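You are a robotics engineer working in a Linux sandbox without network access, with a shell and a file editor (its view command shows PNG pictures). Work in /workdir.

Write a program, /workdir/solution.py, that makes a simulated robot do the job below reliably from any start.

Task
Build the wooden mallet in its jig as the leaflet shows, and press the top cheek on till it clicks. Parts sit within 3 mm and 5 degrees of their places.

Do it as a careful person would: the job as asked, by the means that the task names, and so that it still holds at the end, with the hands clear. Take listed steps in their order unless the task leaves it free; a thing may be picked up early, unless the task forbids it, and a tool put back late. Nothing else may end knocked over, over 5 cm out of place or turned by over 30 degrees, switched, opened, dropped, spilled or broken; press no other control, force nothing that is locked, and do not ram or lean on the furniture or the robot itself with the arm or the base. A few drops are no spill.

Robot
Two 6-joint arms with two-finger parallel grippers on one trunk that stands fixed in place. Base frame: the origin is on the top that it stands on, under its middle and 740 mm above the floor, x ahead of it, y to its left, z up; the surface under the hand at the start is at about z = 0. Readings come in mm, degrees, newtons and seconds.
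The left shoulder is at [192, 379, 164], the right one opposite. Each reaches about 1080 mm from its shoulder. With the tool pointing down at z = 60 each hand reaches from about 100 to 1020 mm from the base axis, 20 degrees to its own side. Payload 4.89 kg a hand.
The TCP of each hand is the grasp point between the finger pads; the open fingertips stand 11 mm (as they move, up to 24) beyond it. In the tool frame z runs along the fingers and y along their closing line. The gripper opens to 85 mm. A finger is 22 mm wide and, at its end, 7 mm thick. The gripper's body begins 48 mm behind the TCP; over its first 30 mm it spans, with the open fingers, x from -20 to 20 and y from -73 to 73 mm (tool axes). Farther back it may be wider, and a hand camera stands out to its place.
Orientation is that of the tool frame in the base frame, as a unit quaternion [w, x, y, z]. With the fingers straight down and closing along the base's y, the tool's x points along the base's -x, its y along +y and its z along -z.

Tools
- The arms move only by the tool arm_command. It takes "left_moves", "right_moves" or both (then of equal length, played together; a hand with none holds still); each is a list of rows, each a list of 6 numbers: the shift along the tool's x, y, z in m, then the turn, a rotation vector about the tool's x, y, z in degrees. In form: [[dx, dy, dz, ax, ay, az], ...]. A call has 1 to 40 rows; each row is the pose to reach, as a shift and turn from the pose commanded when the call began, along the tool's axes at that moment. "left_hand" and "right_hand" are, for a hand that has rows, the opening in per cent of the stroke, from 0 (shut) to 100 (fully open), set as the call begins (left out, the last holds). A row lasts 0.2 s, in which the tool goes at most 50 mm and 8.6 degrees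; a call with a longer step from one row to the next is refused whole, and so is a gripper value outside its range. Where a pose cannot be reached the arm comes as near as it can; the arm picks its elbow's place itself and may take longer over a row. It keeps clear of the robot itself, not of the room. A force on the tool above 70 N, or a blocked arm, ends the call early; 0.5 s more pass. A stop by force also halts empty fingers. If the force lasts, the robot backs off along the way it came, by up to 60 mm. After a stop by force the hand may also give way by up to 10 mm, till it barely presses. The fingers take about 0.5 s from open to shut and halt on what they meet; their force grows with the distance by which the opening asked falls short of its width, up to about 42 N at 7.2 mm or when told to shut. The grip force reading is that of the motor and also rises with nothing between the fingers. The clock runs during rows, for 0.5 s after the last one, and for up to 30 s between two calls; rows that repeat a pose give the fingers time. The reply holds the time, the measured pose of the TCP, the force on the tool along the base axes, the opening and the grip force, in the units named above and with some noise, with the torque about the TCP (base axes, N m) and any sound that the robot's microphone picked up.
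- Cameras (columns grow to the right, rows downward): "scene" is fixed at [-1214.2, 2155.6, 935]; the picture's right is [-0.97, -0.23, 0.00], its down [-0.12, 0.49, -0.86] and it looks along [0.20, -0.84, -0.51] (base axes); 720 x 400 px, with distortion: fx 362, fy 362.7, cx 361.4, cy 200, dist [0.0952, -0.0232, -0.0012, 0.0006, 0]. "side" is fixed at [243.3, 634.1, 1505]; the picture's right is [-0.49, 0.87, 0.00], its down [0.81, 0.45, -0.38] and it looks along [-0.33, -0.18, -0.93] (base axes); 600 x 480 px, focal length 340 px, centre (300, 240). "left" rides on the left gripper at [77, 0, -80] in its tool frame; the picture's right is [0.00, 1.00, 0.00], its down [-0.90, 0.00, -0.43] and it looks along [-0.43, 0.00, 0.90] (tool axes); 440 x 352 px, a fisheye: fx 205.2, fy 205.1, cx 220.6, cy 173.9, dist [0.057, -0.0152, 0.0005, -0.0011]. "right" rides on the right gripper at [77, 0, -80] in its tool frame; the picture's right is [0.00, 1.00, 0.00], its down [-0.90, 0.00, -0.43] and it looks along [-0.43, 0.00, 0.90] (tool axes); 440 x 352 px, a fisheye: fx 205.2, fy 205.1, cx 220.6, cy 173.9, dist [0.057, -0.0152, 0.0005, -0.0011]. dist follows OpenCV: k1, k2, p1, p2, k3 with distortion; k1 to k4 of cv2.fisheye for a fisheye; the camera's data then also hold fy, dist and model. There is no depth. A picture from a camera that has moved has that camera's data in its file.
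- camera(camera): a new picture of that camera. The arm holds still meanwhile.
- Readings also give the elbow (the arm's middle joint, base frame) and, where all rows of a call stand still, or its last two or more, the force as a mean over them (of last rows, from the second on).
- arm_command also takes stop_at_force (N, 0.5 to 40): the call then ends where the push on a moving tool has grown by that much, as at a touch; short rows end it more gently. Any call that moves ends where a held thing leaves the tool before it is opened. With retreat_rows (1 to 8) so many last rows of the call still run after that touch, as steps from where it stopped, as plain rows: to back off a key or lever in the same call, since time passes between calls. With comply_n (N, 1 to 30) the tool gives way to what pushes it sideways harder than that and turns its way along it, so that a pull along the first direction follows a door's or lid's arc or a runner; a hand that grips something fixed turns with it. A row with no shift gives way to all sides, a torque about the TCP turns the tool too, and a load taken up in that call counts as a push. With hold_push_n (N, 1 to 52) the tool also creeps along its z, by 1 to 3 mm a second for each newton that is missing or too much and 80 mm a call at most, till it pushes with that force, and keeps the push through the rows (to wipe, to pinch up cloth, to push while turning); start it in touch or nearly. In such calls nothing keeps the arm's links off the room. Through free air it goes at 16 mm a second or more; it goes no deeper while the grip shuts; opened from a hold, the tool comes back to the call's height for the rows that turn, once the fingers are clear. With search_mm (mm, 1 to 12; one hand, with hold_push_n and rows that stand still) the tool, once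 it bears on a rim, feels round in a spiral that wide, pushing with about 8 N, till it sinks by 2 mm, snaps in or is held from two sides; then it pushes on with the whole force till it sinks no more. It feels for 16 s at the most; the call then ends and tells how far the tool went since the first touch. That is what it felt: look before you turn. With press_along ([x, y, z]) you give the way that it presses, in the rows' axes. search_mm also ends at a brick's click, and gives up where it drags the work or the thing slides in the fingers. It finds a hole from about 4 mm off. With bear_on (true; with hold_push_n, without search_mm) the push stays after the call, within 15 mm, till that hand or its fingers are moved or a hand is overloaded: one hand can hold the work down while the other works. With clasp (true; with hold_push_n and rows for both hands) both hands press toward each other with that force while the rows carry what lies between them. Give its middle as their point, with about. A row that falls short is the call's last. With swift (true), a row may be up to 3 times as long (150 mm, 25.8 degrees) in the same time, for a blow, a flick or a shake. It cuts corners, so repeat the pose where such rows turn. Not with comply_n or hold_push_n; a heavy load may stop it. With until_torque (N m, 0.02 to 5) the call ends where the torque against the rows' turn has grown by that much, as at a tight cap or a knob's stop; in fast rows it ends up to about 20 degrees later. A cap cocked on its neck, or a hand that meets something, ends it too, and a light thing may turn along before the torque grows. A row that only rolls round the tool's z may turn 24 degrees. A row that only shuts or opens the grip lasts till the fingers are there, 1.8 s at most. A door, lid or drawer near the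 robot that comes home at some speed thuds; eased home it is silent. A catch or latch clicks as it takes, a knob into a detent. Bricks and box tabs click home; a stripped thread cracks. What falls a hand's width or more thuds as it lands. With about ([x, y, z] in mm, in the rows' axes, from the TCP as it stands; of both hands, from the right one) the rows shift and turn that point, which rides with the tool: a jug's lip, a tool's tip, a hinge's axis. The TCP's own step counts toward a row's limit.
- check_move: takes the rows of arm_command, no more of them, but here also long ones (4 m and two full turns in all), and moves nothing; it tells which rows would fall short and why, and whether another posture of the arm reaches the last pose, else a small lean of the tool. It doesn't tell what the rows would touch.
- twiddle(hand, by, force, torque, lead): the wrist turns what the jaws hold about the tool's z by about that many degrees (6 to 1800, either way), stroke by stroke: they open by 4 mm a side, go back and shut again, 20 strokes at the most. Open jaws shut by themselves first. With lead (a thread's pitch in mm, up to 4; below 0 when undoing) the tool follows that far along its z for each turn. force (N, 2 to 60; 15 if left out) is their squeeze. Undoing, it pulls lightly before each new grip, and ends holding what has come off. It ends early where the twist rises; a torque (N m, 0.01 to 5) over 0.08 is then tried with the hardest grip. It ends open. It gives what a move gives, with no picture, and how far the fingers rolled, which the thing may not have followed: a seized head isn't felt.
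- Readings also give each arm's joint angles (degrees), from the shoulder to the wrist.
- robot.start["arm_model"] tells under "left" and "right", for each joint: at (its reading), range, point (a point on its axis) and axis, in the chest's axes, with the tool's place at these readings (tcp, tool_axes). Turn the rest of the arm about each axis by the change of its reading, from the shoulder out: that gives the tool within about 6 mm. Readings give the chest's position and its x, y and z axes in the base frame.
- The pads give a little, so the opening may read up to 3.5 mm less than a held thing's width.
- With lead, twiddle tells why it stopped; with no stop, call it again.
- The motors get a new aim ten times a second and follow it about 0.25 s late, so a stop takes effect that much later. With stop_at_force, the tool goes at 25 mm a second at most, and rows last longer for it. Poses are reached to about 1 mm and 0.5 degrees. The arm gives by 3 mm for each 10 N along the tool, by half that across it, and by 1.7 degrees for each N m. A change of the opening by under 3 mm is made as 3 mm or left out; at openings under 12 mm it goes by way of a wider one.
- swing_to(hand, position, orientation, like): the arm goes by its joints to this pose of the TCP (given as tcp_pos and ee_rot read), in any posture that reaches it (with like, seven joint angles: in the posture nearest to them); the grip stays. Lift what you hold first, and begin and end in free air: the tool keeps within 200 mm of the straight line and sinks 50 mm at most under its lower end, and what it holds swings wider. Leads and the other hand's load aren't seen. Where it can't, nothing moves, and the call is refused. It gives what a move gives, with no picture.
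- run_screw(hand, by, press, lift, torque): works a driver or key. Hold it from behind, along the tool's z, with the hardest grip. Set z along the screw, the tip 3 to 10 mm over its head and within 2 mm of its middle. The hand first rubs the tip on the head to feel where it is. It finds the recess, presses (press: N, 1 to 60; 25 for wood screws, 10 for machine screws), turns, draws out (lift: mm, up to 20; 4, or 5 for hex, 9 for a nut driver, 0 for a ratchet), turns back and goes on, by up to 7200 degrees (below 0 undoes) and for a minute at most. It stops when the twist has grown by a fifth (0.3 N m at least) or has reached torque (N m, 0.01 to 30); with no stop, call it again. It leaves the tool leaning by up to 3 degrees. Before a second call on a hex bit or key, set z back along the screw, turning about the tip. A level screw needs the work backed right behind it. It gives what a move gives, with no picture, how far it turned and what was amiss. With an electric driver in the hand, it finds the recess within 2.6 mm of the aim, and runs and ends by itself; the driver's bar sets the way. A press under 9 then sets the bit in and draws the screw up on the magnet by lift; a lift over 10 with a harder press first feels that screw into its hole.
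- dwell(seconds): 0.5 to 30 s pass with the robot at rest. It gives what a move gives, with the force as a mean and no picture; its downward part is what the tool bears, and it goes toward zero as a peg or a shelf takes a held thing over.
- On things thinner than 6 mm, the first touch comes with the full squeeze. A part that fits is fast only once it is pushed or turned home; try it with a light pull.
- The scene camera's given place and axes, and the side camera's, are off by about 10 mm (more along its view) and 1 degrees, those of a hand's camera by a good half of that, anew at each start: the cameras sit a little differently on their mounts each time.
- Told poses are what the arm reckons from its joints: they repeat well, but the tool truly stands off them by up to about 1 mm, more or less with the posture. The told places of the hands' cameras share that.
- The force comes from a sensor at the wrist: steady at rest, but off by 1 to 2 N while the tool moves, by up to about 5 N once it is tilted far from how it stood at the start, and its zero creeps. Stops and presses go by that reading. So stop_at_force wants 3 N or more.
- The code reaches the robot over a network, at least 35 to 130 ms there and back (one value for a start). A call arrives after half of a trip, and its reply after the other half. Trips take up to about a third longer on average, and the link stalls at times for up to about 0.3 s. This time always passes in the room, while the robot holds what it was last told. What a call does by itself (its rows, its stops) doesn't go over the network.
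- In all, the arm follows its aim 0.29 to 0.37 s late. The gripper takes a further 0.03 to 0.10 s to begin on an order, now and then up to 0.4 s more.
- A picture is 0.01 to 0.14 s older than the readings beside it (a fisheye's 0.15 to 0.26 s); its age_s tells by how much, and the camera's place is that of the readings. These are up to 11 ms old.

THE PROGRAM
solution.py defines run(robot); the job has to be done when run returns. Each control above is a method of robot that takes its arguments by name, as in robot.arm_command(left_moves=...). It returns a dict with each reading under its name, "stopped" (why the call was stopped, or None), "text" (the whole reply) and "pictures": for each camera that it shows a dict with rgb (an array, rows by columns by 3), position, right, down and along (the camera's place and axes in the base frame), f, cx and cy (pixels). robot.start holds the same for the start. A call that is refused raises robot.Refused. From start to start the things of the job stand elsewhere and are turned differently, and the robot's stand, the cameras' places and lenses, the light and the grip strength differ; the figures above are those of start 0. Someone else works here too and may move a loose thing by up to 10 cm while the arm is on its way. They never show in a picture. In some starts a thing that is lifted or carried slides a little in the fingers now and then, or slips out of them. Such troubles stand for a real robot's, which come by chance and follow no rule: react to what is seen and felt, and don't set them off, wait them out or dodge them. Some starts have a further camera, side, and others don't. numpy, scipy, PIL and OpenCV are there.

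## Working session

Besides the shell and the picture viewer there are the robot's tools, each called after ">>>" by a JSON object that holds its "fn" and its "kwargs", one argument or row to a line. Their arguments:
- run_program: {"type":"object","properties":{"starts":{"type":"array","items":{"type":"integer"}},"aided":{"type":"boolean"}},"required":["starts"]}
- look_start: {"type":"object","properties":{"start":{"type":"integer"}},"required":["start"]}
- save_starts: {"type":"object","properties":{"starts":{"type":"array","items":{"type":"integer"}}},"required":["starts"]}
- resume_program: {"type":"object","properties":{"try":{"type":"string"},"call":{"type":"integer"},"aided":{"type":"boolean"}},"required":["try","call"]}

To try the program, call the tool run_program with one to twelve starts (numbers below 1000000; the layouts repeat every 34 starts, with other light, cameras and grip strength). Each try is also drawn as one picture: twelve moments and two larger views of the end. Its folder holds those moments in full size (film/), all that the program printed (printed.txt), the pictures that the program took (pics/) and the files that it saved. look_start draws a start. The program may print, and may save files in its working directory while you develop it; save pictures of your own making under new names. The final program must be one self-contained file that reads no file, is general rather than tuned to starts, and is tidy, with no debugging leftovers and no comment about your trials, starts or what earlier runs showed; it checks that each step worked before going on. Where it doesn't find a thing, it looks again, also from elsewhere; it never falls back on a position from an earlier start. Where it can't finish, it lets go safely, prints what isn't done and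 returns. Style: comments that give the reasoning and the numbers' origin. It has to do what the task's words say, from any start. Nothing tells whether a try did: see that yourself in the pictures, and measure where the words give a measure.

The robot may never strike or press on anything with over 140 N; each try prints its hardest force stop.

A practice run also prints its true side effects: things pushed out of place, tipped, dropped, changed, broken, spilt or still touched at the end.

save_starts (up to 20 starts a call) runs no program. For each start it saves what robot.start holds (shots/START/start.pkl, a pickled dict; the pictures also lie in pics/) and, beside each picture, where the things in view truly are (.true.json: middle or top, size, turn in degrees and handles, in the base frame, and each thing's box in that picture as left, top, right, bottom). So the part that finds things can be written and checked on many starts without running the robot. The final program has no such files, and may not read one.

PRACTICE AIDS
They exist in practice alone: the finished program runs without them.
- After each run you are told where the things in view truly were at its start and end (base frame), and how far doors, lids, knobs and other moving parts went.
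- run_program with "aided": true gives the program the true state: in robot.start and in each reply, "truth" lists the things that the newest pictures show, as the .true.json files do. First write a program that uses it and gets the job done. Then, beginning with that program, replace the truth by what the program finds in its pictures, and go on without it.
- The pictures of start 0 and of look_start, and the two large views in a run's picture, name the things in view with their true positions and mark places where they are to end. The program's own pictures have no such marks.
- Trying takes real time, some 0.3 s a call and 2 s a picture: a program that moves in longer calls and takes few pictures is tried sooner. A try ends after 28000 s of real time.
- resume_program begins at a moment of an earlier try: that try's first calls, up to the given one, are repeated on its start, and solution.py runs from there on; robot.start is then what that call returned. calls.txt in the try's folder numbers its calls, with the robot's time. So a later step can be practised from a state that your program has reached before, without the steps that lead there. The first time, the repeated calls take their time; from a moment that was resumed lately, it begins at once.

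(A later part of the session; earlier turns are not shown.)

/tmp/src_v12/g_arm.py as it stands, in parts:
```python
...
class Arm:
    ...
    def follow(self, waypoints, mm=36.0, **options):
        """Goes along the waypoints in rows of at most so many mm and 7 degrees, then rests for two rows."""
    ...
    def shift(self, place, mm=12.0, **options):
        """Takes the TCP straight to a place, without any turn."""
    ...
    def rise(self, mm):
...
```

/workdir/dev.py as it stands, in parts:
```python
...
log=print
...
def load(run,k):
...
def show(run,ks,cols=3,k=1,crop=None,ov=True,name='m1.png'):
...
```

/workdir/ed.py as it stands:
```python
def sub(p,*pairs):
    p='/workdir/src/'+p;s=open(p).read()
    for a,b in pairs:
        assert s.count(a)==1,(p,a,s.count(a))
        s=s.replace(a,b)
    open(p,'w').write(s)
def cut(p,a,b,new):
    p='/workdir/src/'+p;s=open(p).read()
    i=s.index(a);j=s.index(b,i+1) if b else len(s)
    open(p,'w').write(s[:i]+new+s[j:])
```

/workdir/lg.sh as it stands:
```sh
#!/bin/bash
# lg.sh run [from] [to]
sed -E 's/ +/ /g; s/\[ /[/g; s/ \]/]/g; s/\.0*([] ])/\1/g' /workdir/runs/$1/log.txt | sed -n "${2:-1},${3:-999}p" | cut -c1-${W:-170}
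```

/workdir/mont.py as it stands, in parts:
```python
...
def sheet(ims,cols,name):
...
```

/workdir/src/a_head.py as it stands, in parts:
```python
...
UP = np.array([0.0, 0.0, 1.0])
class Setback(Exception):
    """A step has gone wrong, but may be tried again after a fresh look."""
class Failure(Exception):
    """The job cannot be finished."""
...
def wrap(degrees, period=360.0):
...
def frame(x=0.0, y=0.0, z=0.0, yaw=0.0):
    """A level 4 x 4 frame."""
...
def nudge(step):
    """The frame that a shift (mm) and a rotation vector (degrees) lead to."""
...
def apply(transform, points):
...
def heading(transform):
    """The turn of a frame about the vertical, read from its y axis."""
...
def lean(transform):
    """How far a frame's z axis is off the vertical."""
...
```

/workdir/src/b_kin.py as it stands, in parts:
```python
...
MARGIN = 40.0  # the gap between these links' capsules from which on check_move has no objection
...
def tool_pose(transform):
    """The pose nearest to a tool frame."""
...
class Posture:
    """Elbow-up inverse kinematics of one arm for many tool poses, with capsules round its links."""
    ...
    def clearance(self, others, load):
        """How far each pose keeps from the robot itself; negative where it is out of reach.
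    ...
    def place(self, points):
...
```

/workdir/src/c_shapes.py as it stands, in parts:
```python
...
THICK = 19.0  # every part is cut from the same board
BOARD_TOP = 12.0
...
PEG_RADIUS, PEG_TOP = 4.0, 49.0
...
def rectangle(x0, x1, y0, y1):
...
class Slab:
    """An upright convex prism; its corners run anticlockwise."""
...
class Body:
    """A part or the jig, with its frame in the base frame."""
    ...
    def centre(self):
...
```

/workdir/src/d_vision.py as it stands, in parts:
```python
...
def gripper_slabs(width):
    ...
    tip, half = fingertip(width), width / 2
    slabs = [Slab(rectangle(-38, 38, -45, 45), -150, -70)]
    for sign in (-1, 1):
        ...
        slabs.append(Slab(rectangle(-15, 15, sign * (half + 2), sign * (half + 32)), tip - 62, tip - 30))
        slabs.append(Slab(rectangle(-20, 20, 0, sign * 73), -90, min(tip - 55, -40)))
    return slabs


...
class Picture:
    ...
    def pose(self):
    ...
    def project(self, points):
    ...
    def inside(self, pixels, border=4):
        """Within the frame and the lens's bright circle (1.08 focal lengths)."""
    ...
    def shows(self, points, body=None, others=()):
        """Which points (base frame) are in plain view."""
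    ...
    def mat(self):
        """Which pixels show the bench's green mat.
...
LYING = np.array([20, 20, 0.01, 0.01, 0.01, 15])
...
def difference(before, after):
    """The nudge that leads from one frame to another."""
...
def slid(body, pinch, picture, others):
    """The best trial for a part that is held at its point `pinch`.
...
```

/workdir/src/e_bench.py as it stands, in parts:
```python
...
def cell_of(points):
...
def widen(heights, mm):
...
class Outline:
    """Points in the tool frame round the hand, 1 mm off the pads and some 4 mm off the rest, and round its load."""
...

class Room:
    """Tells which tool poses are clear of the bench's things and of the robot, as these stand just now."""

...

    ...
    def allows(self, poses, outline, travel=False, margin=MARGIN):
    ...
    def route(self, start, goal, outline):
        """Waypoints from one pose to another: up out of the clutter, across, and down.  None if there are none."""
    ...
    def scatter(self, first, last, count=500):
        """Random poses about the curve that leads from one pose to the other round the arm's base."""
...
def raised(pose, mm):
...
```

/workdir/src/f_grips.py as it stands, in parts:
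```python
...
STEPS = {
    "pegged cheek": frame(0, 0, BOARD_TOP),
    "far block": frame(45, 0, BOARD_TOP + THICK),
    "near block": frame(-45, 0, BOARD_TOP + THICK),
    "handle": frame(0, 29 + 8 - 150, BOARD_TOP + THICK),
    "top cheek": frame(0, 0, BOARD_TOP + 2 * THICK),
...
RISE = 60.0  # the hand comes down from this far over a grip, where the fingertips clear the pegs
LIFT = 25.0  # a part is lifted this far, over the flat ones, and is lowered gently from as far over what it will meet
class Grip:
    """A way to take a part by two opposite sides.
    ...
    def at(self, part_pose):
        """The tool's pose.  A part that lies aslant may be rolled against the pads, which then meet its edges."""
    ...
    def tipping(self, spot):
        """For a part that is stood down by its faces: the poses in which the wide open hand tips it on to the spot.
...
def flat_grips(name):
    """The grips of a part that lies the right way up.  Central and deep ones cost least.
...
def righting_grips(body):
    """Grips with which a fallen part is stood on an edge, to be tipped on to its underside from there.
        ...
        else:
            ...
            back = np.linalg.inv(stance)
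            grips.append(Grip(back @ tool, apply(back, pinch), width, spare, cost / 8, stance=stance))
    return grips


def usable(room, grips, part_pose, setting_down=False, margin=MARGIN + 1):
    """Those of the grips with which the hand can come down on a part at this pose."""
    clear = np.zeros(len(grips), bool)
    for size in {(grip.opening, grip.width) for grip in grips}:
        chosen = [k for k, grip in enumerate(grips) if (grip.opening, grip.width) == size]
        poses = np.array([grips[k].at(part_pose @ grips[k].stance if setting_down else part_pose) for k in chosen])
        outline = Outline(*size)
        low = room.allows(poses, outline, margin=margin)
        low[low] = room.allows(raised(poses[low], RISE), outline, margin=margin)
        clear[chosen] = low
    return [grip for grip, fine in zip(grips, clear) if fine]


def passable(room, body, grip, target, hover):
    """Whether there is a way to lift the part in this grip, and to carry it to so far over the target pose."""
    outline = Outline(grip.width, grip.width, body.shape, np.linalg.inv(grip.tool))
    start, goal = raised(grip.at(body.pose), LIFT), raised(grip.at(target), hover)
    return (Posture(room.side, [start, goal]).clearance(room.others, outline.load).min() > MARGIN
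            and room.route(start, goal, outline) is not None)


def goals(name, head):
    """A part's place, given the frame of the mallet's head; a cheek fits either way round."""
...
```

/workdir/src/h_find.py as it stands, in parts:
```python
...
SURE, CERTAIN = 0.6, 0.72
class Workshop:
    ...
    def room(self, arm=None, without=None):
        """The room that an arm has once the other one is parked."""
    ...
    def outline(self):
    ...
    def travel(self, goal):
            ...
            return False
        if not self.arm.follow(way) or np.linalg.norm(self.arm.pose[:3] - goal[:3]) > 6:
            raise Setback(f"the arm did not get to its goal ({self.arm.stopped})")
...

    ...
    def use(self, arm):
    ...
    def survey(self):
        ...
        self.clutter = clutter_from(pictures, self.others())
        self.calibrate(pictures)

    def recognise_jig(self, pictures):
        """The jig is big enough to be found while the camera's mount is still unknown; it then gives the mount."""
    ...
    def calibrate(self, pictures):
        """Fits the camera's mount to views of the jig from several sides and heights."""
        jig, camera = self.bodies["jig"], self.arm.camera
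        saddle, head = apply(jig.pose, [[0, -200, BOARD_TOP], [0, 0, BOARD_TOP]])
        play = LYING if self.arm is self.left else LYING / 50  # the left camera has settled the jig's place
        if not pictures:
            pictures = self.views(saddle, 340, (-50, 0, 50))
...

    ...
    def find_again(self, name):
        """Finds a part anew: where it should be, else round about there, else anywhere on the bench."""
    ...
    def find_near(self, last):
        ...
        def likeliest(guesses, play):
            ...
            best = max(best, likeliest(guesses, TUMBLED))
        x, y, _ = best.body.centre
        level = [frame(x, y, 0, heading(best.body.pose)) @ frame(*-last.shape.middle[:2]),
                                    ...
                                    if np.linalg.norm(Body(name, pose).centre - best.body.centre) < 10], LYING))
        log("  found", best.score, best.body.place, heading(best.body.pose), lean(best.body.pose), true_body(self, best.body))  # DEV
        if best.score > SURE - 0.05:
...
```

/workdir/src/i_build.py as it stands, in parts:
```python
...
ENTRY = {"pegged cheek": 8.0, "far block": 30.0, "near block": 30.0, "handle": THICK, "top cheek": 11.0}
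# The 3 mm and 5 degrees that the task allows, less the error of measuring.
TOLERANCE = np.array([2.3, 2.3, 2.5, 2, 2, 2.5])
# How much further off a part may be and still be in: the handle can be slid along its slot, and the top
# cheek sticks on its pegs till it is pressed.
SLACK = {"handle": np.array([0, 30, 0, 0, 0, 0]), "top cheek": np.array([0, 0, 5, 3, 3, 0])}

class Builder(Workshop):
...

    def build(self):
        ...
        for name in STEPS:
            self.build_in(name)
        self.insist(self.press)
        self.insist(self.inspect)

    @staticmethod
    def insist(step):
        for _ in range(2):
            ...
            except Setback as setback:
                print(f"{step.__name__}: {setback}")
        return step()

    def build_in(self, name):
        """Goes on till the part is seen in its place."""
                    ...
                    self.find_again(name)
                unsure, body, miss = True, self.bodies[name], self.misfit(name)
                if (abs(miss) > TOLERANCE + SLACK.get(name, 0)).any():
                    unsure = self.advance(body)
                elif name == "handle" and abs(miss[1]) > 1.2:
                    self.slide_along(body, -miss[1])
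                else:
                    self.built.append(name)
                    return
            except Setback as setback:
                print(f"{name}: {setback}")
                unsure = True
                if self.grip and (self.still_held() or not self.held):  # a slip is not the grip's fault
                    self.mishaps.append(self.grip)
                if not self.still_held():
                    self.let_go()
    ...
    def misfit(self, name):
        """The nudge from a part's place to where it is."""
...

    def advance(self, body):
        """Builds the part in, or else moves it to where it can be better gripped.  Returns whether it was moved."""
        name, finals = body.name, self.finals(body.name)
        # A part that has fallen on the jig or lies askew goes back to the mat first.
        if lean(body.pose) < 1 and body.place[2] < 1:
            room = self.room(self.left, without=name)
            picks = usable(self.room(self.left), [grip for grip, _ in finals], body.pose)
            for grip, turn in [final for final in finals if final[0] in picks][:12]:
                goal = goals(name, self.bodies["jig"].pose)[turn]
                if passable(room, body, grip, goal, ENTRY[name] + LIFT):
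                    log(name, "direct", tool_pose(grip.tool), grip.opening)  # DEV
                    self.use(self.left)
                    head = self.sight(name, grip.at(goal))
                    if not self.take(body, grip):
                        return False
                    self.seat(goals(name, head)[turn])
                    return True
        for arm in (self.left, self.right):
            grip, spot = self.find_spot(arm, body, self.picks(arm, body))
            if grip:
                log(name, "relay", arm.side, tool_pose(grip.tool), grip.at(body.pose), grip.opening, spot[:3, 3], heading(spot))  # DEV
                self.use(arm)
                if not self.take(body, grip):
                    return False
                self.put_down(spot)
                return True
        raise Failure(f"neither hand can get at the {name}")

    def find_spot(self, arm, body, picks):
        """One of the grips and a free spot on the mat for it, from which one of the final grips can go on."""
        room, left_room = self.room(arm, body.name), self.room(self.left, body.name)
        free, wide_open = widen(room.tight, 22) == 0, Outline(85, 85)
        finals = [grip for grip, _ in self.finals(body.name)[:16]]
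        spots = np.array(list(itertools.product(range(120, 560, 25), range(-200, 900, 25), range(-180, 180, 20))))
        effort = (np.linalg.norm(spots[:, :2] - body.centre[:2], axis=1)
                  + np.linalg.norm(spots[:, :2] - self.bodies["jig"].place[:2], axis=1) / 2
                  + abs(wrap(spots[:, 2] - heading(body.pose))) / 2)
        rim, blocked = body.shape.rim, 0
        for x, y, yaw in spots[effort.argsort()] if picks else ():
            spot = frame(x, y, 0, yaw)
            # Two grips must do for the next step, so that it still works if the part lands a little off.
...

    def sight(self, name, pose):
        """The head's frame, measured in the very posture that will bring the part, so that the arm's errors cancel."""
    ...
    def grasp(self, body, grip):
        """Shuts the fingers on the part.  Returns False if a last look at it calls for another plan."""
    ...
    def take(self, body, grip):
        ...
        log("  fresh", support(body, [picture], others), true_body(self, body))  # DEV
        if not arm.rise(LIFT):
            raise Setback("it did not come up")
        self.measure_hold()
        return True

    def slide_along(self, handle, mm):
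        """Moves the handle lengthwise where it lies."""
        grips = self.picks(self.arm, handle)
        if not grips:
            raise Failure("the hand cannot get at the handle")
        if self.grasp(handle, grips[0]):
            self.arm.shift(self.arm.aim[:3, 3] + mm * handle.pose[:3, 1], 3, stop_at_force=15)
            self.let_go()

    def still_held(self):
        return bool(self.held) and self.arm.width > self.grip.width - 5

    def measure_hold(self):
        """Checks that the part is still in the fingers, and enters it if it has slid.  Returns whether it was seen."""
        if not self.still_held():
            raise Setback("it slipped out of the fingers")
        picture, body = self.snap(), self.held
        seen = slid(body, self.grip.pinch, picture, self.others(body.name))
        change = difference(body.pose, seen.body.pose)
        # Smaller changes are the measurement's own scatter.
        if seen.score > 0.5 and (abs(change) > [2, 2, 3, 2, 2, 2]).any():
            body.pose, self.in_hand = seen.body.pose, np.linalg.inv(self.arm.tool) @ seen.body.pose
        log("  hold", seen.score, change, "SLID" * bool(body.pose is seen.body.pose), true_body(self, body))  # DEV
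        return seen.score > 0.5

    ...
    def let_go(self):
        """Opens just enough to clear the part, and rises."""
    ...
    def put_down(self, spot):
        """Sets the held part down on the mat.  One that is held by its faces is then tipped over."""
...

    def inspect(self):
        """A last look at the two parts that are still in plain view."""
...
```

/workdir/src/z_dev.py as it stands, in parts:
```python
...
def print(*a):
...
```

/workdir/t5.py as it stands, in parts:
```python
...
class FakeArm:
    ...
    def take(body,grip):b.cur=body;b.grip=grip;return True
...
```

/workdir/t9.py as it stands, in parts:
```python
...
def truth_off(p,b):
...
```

```bash
cd /workdir && W=200 ./lg.sh 013_start14 | sed -n '63,76p'; ./py -c "
from dev import *
show('013_start4',[58,59,60,61,62,64],3,1)
for k in (58,59,60,61,62):
    p,B=load('013_start4',k);T=p.truth;T=T['things'] if isinstance(T,dict) else T
    print(k,tool_pose(p.tool),B['top cheek'].centre,[(t['centre'],t['tilt'],t['yaw']) for t in T if 'smooth' in t['name']])
"
```

```text
 found 0.87 [317.94 564.51 31] 0.01 0 true [-0 0.5 0.5] tilt 0
 misfit far block [0.35 -0.57 0 -0.01 -0 -0]
 misfit near block [239.61 -326.73 -30.96 -0.01 -0 -25.57]
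near block direct [22.35 0 29.65 -0 36] 72.0
[49] mark pegged cheek 0.92 [272.97 564.98 12] 0.18
 no way [250.1 565.7 131.1 0.07 36] [487.41 228.73 89.65 -25.56 36]
!! near block: there is no clear way
[50][51] again 0.95 2
 found 0.95 [466.91 238.34 0] -25.4 0 true [-0.3 0.1 0.5] tilt 180
 misfit near block [239.28 -326.77 -30.96 -0.01 -0 -25.4]
near block direct [12.89 0 25.65 -0 36] 66.0
[52] mark pegged cheek 0.89 [273.11 564.8 12] -0.01
 no way [239.7 564.4 126.5 -0.11 36] [478.56 232.81 85.65 -25.4 36]
!! near block: there is no clear way
58 [120.7  260.2   26.2  -44.95  24.91] [116.9  264.69   9.5 ] [([117.0, 264.0, 10.0], 0, -135.0)]
59 [120.3  260.5   51.3  -44.95  24.91] [116.28 264.77  34.6 ] [([116.0, 264.0, 29.0], 0, -135.0)]
60 [277.5  563.6  117.     0.11  25.65] [271.35 563.63  94.35] [([272.0, 563.0, 94.0], 16, -84.0)]
61 [269.9  563.7   94.1    0.21  18.42] [272.17 564.18  74.76] [([264.0, 564.0, 71.0], 1, -87.0)]
62 [264.9  564.9   88.1   -0.65  11.93] [273.3  565.28  66.97] [([261.0, 565.0, 71.0], 1, -91.0)]
```

View /workdir/m1.png

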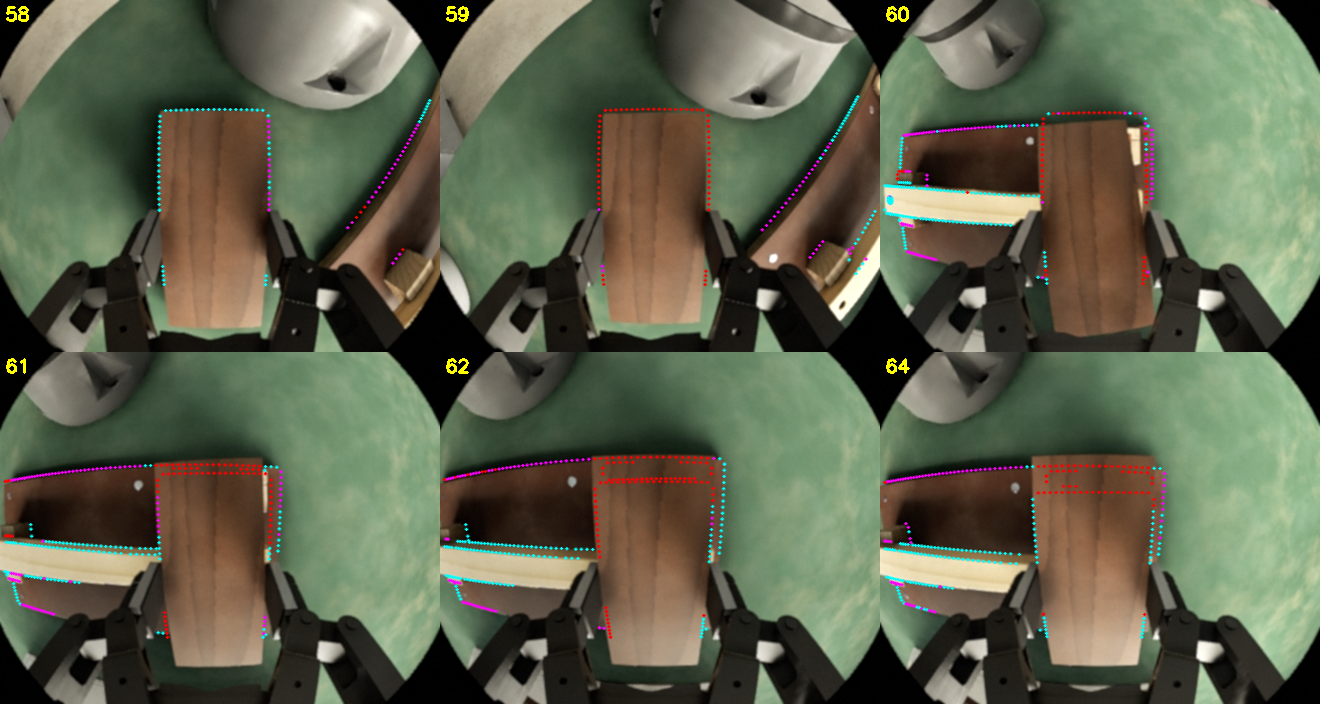

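```bash
cd /workdir && cat > /tmp/a.py <<'EOF'
from dev import *
ims=[]
for run,k in (('013_start4',56),('013_start4',78),('013_start4',38),('013_start4',22)):
    p,B=load(run,k)
    im=np.clip(255*(p.rgb/255)**0.6,0,255).astype(np.uint8)
    # rays -> hidden mask by the present model
    xs,zs=np.meshgrid(np.linspace(-200,60,260),np.linspace(-150,150,300))
    pts=apply(p.tool,np.c_[xs.ravel(),zs.ravel(),np.full(xs.size,25.)]);pts=np.vstack([pts,apply(p.tool,np.c_[xs.ravel(),zs.ravel(),np.full(xs.size,-25.)])])
    seen=p.shows(pts);u=p.project(pts);ins=p.inside(u)
    m=np.zeros(im.shape[:2],np.uint8);q=np.rint(u[ins&~seen]).astype(int);m[q[:,1],q[:,0]]=1;m=cv2.morphologyEx(m,cv2.MORPH_CLOSE,np.ones((4,4),np.uint8))
    im=cv2.resize(im,None,fx=2,fy=2);c,_=cv2.findContours(cv2.resize(m,None,fx=2,fy=2),cv2.RETR_LIST,cv2.CHAIN_APPROX_NONE);cv2.drawContours(im,c,-1,(255,255,0),1)
    for z in (-50,-55,-60,-65):
        a=p.project(apply(p.tool,[20,0,z]))*2;cv2.circle(im,tuple(a.astype(int)),2,(255,0,0),-1)
    ims.append(im[340:,100:780].copy());print(p.width)
sheet(ims,2,'m1.png')
EOF
./py /tmp/a.py
```

```text
85.0
58.1
28.9
58.1
```

View /workdir/m1.png

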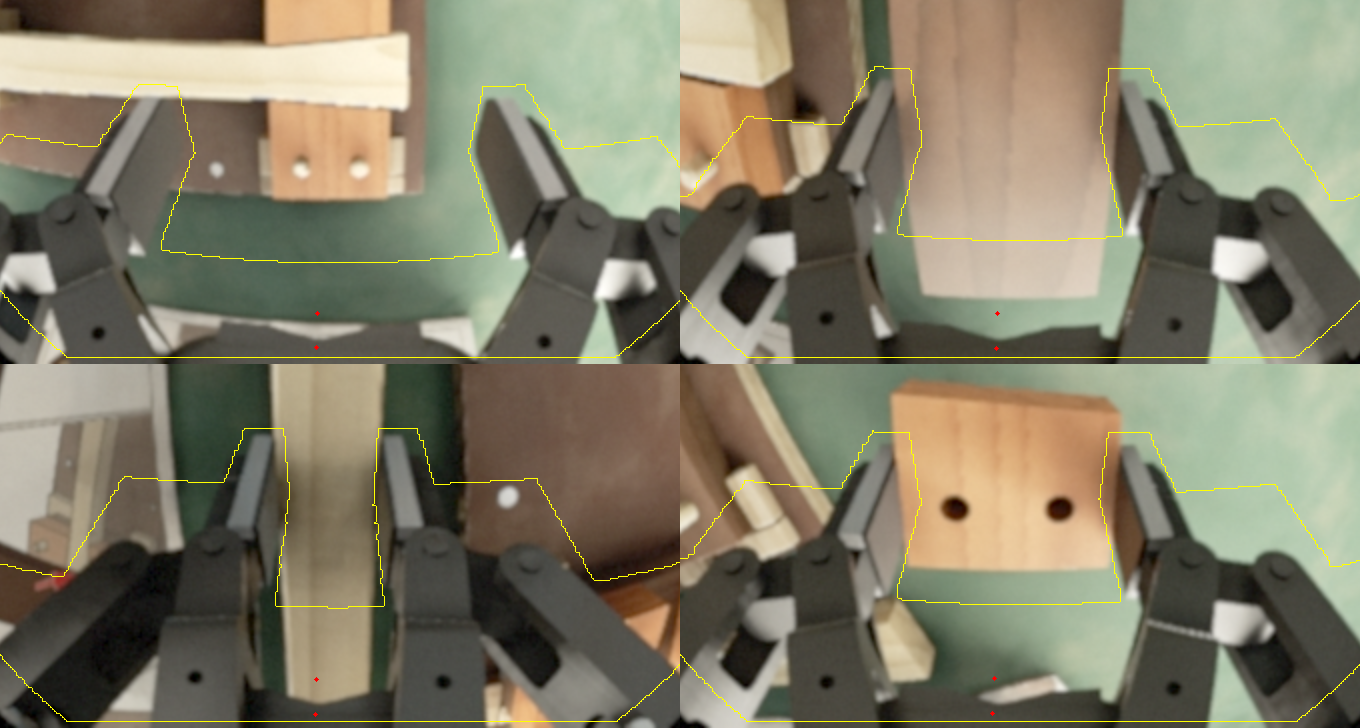

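```bash
cd /workdir && cat > /tmp/e.py <<'EOF'
from ed import *
sub('d_vision.py',('slabs = [Slab(rectangle(-38, 38, -45, 45), -150, -70)]','slabs = [Slab(rectangle(-38, 38, -45, 45), -150, -70), Slab(rectangle(-20, 20, -73, 73), -90, -56)]'),
('Slab(rectangle(-20, 20, 0, sign * 73), -90, min(tip - 55, -40))','Slab(rectangle(-20, 20, sign * min(half + 1, 34), sign * 73), -90, min(tip - 55, -40))'))
sub('h_find.py',('''        jig, camera = self.bodies["jig"], self.arm.camera
        saddle, head = apply(jig.pose, [[0, -200, BOARD_TOP], [0, 0, BOARD_TOP]])
        play = LYING if self.arm is self.left else LYING / 50  # the left camera has settled the jig's place
''','''        jig, camera, play = self.bodies["jig"], self.arm.camera, LYING
        saddle, head = apply(jig.pose, [[0, -200, BOARD_TOP], [0, 0, BOARD_TOP]])
        if self.arm is self.right:  # the left camera has settled the jig's place
            jig, play = Body("jig", jig.pose), LYING / 200
'''),
('''        if not self.arm.follow(way) or''','''        if self.held: log("   way", *[w.round() for w in way])  # DEV
        if not self.arm.follow(way) or'''),
('''        self.calibrate(pictures)

''','''        np.save("clutter.npy", self.clutter.astype(np.float16))  # DEV
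        self.calibrate(pictures)

'''))
sub('f_grips.py',('''        outline = Outline(*size)
        low = room.allows(poses, outline, margin=margin)
        low[low] = room.allows(raised(poses[low], RISE), outline, margin=margin)
''','''        low = room.allows(poses, Outline(*size), margin=margin)
        low[low] = room.allows(raised(poses[low], RISE), WIDE_OPEN, margin=margin)
'''),
('''    return (Posture(room.side, [start, goal]).clearance(room.others, outline.load).min() > MARGIN
            and room.route(start, goal, outline) is not None)
''','''    return (Posture(room.side, [start, goal]).clearance(room.others, outline.load).min() > MARGIN
            and room.route(start, goal, outline) is not None
            and room.route(raised(goal, RISE), raised(start, RISE - LIFT), WIDE_OPEN) is not None)
'''),
('"""Whether there is a way to lift the part in this grip, and to carry it to so far over the target pose."""','"""Whether there are ways to get to the part, and to carry it in this grip to so far over the target pose."""'))
sub('e_bench.py',('''class Room:
''','''WIDE_OPEN = Outline(85, 85)


class Room:
'''))
EOF
./py /tmp/e.py; cat > /tmp/a.py <<'EOF'
from dev import *
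from t9 import truth_off
# pinch in the part's frame is near enough to its middle
for k in (59,60,61,62,64,78,79):
    p,B=load('013_start4',k);b=B.pop('top cheek');t=slid(b,np.array([0,0,9.5]),p,list(B.values()))
    print(k,round(t.score,2),difference(b.pose,t.body.pose),*truth_off(p,t.body))
EOF
./py /tmp/a.py 2>&1 | tail; W=200 ./lg.sh 013_start3 | grep -E "!!|found|relay|SLID"; W=200 ./lg.sh 013_start26 | grep -E "!!|relay|SLID|misfit handle"
```

```text
59 0.95 [ 0.17 -0.09 -5.78  0.09 -0.7   0.04] [-0. -1.  0.] 0
60 0.48 [ 3.86 -1.59 -3.03  0.06  6.09  0.24] [-4.  1.  3.] 16
61 0.74 [-7.44 -0.27 -2.62 -0.04  1.59  1.49] [-1.  0. -1.] 1
62 0.88 [-12.39  -0.62   3.44   0.07  -0.96  -0.25] [0. 0. 1.] 1
64 0.62 [ 2.14 -0.03  0.02  0.01 -0.55  0.07] [-20.   0.   0.] 0
78 0.98 [-0.22  0.15 -0.77  0.01  0.24  0.01] [-0.  1.  1.] 0
79 0.91 [-0.1  -0.15 -0.41 -0.05  0.12 -0.1 ] [0. 0. 1.] 0
[14] hold 0.79 [-0.87 0.33 -5.07 -0.12 0.86 -0.05] SLID true [-0.3 -0.8 2.7] tilt 0
!! pegged cheek: the arm did not get to its goal (stopped in row 6 (left hand): the held thing left the tool; the commanded pose is now the measured one)
[17][18][19] found 0.87 [206.47 631.33 -0] -14.52 0 true [-0.6 0.5 0.5] tilt 0
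 found 0.87 [272.15 464.87 12] 0.04 0 true [-0.1 0.1 0.5] tilt 0
 found 0.93 [317 464.95 31] 0.14 0 true [-0.1 0.1 0.5] tilt 0
!! near block: it did not come up
 found 0.9 [394.34 82.79 0] -28.47 0 true [0.4 0.2 0.5] tilt 180
!! near block: the arm did not get to its goal (stopped in row 6 (left hand): the held thing left the tool; the commanded pose is now the measured one)
[47][48][49] found 0.92 [363.4 154.97 0] -29.22 0 true [0.4 0.1 0.5] tilt 180
 found 0.92 [227.13 464.34 31] 0.28 0 true [-0 0.6 0.5] tilt 180
!! handle: the arm did not get to its goal (stopped in row 6 (left hand): the held thing left the tool; the commanded pose is now the measured one)
[64][65][66] found 0.92 [395.94 349.74 -0] -5.34 0 true [0 0.3 -0.5] tilt 0
 found 0.87 [272.52 353.43 30.99] 0.31 0 true [-0.5 -0.4 -0.5] tilt 0
 found 0.89 [272.75 351.39 30.99] 0.34 0 true [0.2 -0.4 -0.5] tilt 0
 found 0.86 [272.74 464.6 51.66] 0.17 0.4 true [0.2 0.5 -0.2] tilt 0
 found 0.9 [272.85 351.98 30.99] 0.21 0 true [0.1 0 -0.5] tilt 0
 found 0.89 [273.24 465.16 51.66] 179.95 0.4 true [0.3 0.1 -1.2] tilt 0
!! The mallet is built, and its top cheek has clicked.
near block relay left [4.6 3.72 26.3 90 15] [269.52 158.15 26.3 82.15 15] 64.2 [270 175 0] -0.0
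 misfit handle [140.17 2.62 -30.98 -0.01 -0 2.72]
[45] hold 0.95 [-0.1 -2.16 -2.11 0.38 -0 -0.01] SLID true [-0.1 1.5 1.7] tilt 0
 misfit handle [0.59 2.67 -0 -0 0 -0.18]
 misfit handle [-0.02 0.79 -0.2 0 -0 -0.16]
top cheek relay right [-2.05 0 28.34 180 8] [111.45 246.54 28.34 -159.46 8] 72 [120 250 0] 100.0
[60] hold 0.92 [-0.26 -2.13 -1.07 0.06 -0.98 0.04] SLID true [-0.4 2.4 1.6] tilt 0
top cheek relay left [5.81 0 25.77 -0 25] [120.06 246 27.15 -79.73 24.1] 72 [120 250 0] -80.0
 misfit handle [0.49 1.36 0 0 0 -0.43]
!! The mallet is built, and its top cheek has clicked.
```

```bash
cd /workdir && cat > /tmp/e.py <<'EOF'
from ed import *
cut('h_find.py','        x, y, _ = best.body.centre','        log("  found"','''        for z in (0, STEPS[name][2, 3]):  # nothing comes to rest just off the mat, or just off its seat
            level = frame(*best.body.centre[:2], z, heading(best.body.pose)) @ frame(*-last.shape.middle[:2])
            off = abs(difference(level, best.body.pose)).max()
            if 0.1 < off < 12:
                trial = likeliest([Body(name, level)], LYING)
                best = trial if off < 3 else max(best, trial)
''')
sub('f_grips.py',('''            grips.append(Grip(back @ tool, apply(back, pinch), width, spare, cost / 8, stance=stance))
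    return grips
''','''            grips.append(Grip(back @ tool, apply(back, pinch), width, spare, cost / 8, stance=stance))
    if not body.upended:  # where there is no room for that, it is first moved as it lies
        flip = nudge([0, 0, THICK, 180, 0, 0])
        stance = frame(z=PEG_TOP - THICK if shape.pegs else 0) @ flip
        grips += [Grip(flip @ grip.tool, apply(flip, grip.pinch), grip.width, grip.opening - grip.width,
                       grip.cost + 30, stance=stance) for grip in flat_grips(body.name)]
    return grips
'''))
sub('i_build.py',('TOLERANCE = np.array([2.3, 2.3, 2.5, 2, 2, 2.5])','TOLERANCE = np.array([2.3, 2.3, 2.5, 3, 3, 3])'),
('np.array([0, 0, 5, 3, 3, 0])','np.array([0, 0, 5, 2, 2, 0])'),
('''            self.build_in(name)
        self.insist(self.press)''','''            self.build_in(name)
            if "handle" in self.built:
                self.insist(self.align_handle)
        self.insist(self.press)'''),
('''    @staticmethod
    def insist(step):''','''    def insist(self, step):'''),
('''                print(f"{step.__name__}: {setback}")
''','''                print(f"{step.__name__}: {setback}")
                self.let_go()
'''),
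('''                unsure, body, miss = True, self.bodies[name], self.misfit(name)
                if (abs(miss) > TOLERANCE + SLACK.get(name, 0)).any():
                    unsure = self.advance(body)
                elif name == "handle" and abs(miss[1]) > 1.2:
                    self.slide_along(body, -miss[1])
                else:
                    self.built.append(name)
                    return
            except Setback as setback:
                print(f"{name}: {setback}")
                unsure = True
                if self.grip and (self.still_held() or not self.held):  # a slip is not the grip's fault
                    self.mishaps.append(self.grip)
''','''                if (abs(self.misfit(name)) < TOLERANCE + SLACK.get(name, 0)).all():
                    self.built.append(name)
                    return
                unsure = self.advance(self.bodies[name])
            except Setback as setback:
                print(f"{name}: {setback}")
                unsure = True
                if self.grip and (self.still_held() or not self.held):  # a slip is not the grip's fault
                    self.mishaps.append(self.grip)
'''))
cut('i_build.py','    def advance(','    def sight(','''    def advance(self, body):
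        """Builds the part in, or else moves it to where it can be better gripped.  Returns whether it was moved."""
        # Every third mishap calls for a change of place, if there is one to be had.
        direct = self.direct_grip(body)
        for arm in () if direct and len(self.mishaps) < 3 else (self.left, self.right):
            grip, spot = self.find_spot(arm, body, self.picks(arm, body))
            if grip:
                log(body.name, "relay", arm.side, tool_pose(grip.tool), grip.at(body.pose), grip.opening, spot[:3, 3], heading(spot))  # DEV
                self.use(arm)
                if not self.take(body, grip):
                    return False
                self.put_down(spot)
                self.mishaps = []
                return True
        if not direct:
            raise Failure(f"neither hand can get at the {body.name}")
        self.grip, turn = direct
        log(body.name, "direct", tool_pose(self.grip.tool), self.grip.opening)  # DEV
        self.use(self.left)
        head = self.sight(body.name, self.grip.at(goals(body.name, self.bodies["jig"].pose)[turn]))
        if not self.take(body, self.grip):
            return False
        self.seat(goals(body.name, head)[turn])
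        return True

    def direct_grip(self, body):
        """The best of the final grips that can take the part as it lies, if it lies flat on the mat."""
        if lean(body.pose) > 1 or body.place[2] > 1:
            return None
        finals, room = self.finals(body.name), self.room(self.left, without=body.name)
        picks = usable(self.room(self.left), [grip for grip, _ in finals], body.pose)
        places = goals(body.name, self.bodies["jig"].pose)
        return next(((grip, turn) for grip, turn in [final for final in finals if final[0] in picks][:12]
                     if passable(room, body, grip, places[turn], ENTRY[body.name] + LIFT)), None)

    def find_spot(self, arm, body, picks):
        """One of the grips and a free spot on the mat for it, from which the left hand can go on."""
        room, left_room = self.room(arm, body.name), self.room(self.left, body.name)
        free, finals = widen(room.tight, 22) == 0, [grip for grip, _ in self.finals(body.name)[:16]]

        def suits(pose):
            if not free[cell_of(apply(pose, body.shape.rim))].all():
                return False
            # Two grips must do for the next step, so that it still works if the part lands a little off.
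            grips = finals if lean(pose) < 1 else [grip for grip in righting_grips(Body(body.name, pose)) if grip.cost < 10]
            return len(usable(left_room, grips, pose, margin=MARGIN + 10)) >= min(2, len(grips))

        spots = np.array(list(itertools.product(range(120, 560, 25), range(-200, 900, 25), range(-180, 180, 20))))
        effort = (np.linalg.norm(spots[:, :2] - body.centre[:2], axis=1)
                  + np.linalg.norm(spots[:, :2] - self.bodies["jig"].place[:2], axis=1) / 2
                  + abs(wrap(spots[:, 2] - heading(body.pose))) / 2)
        blocked = 0
        for x, y, yaw in spots[effort.argsort()] if picks else ():
            spot = frame(x, y, 0, yaw)
            for grip in usable(room, picks, spot, setting_down=True)[:3] if suits(spot) else ():
                if suits(spot @ grip.stance) and (grip.width != THICK or room.allows(grip.tipping(spot), WIDE_OPEN).all()):
                    if passable(room, body, grip, spot @ grip.stance, LIFT):
                        return grip, spot
                    blocked += 1
            if blocked > 40:
                break
        return None, None

''')
cut('i_build.py','        if not arm.rise(LIFT):','    def still_held(','''        if not arm.rise(LIFT):
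            raise Setback("it did not come up")
        in_hand = self.in_hand
        if not self.measure_hold() or self.in_hand is not in_hand:
            # Little of it is left between the pads then, too little to carry it far.
            arm.shift(arm.pose[:3] - (LIFT + 2) * UP, 5, stop_at_force=5)
            self.let_go()
            self.grip = None
            raise Setback("it has slid in the fingers, and is put back")
        return True

    def align_handle(self):
        """Slides the handle along its slot, without lifting it, till it is seen within 1.2 mm of its place."""
        for _ in range(4):
            self.find_again("handle")
            handle, miss = self.bodies["handle"], self.misfit("handle")
            if abs(miss[1]) < 1.2 or (abs(miss) > TOLERANCE + SLACK["handle"]).any():
                return
            grips = self.picks(self.left, handle)
            if grips and self.grasp(handle, grips[0]):
                self.arm.shift(self.arm.aim[:3, 3] - miss[1] * handle.pose[:3, 1], 3, stop_at_force=15)
                self.let_go()

''')
sub('i_build.py',('''        # Smaller changes are the measurement's own scatter.
        if seen.score > 0.5 and (abs(change) > [2, 2, 3, 2, 2, 2]).any():''','''        # Smaller changes are the measurement's own scatter, which is worst along the handle.
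        if seen.score > SURE and (abs(change) > [2, 3.5, 3, 2, 2, 2]).any():'''),
('return seen.score > 0.5','return seen.score > SURE + 0.05'),
('''        free, wide_open''','''XX''') if 0 else ('def inspect(self):','def inspect(self):'))
EOF
./py /tmp/e.py && ./mk.sh && time OMP_NUM_THREADS=1 ./py t5.py | grep -E "FAIL|>"
```

```text
1821 solution.py
6 565 >t15S t15 | t15 | t15 | t25 | t15 | 9s
9 265 t15 | >t36S t25 | t15 | t25 | t15 | 8s
10 565 t15 | t15 | t15 | t25 | >t0 t20 | 10s
14 565 t15 | t8 | FAIL | t25 | t15 | 8s
15 565 >t20S t15 | t15 | t15 | t25 | t8 | 10s
18 565 >t15S t8 | t15 | t15 | t25 | t15 | 10s
19 565 t15 | t15 | >t30 t15 | t25 | t0 | 8s
23 565 t15 | t15 | >t25 t15 | t25 | t15 | 9s
25 515 t15 | t15 | t20 | >t25S t25 | t15 | 10s
26 565 t15 | t15 | >t15S t15 | t25 | >t-8 t20 | 13s
29 565 t8 | >t15S t15 | t15 | t25 | t15 | 10s
30 565 t0 | t15 | FAIL | t30 | t15 | 9s
33 565 >t15S t15 | t15 | t15 | t25 | t15 | 7s
real	1m10.836s
user	2m15.593s
sys	0m1.470s
```

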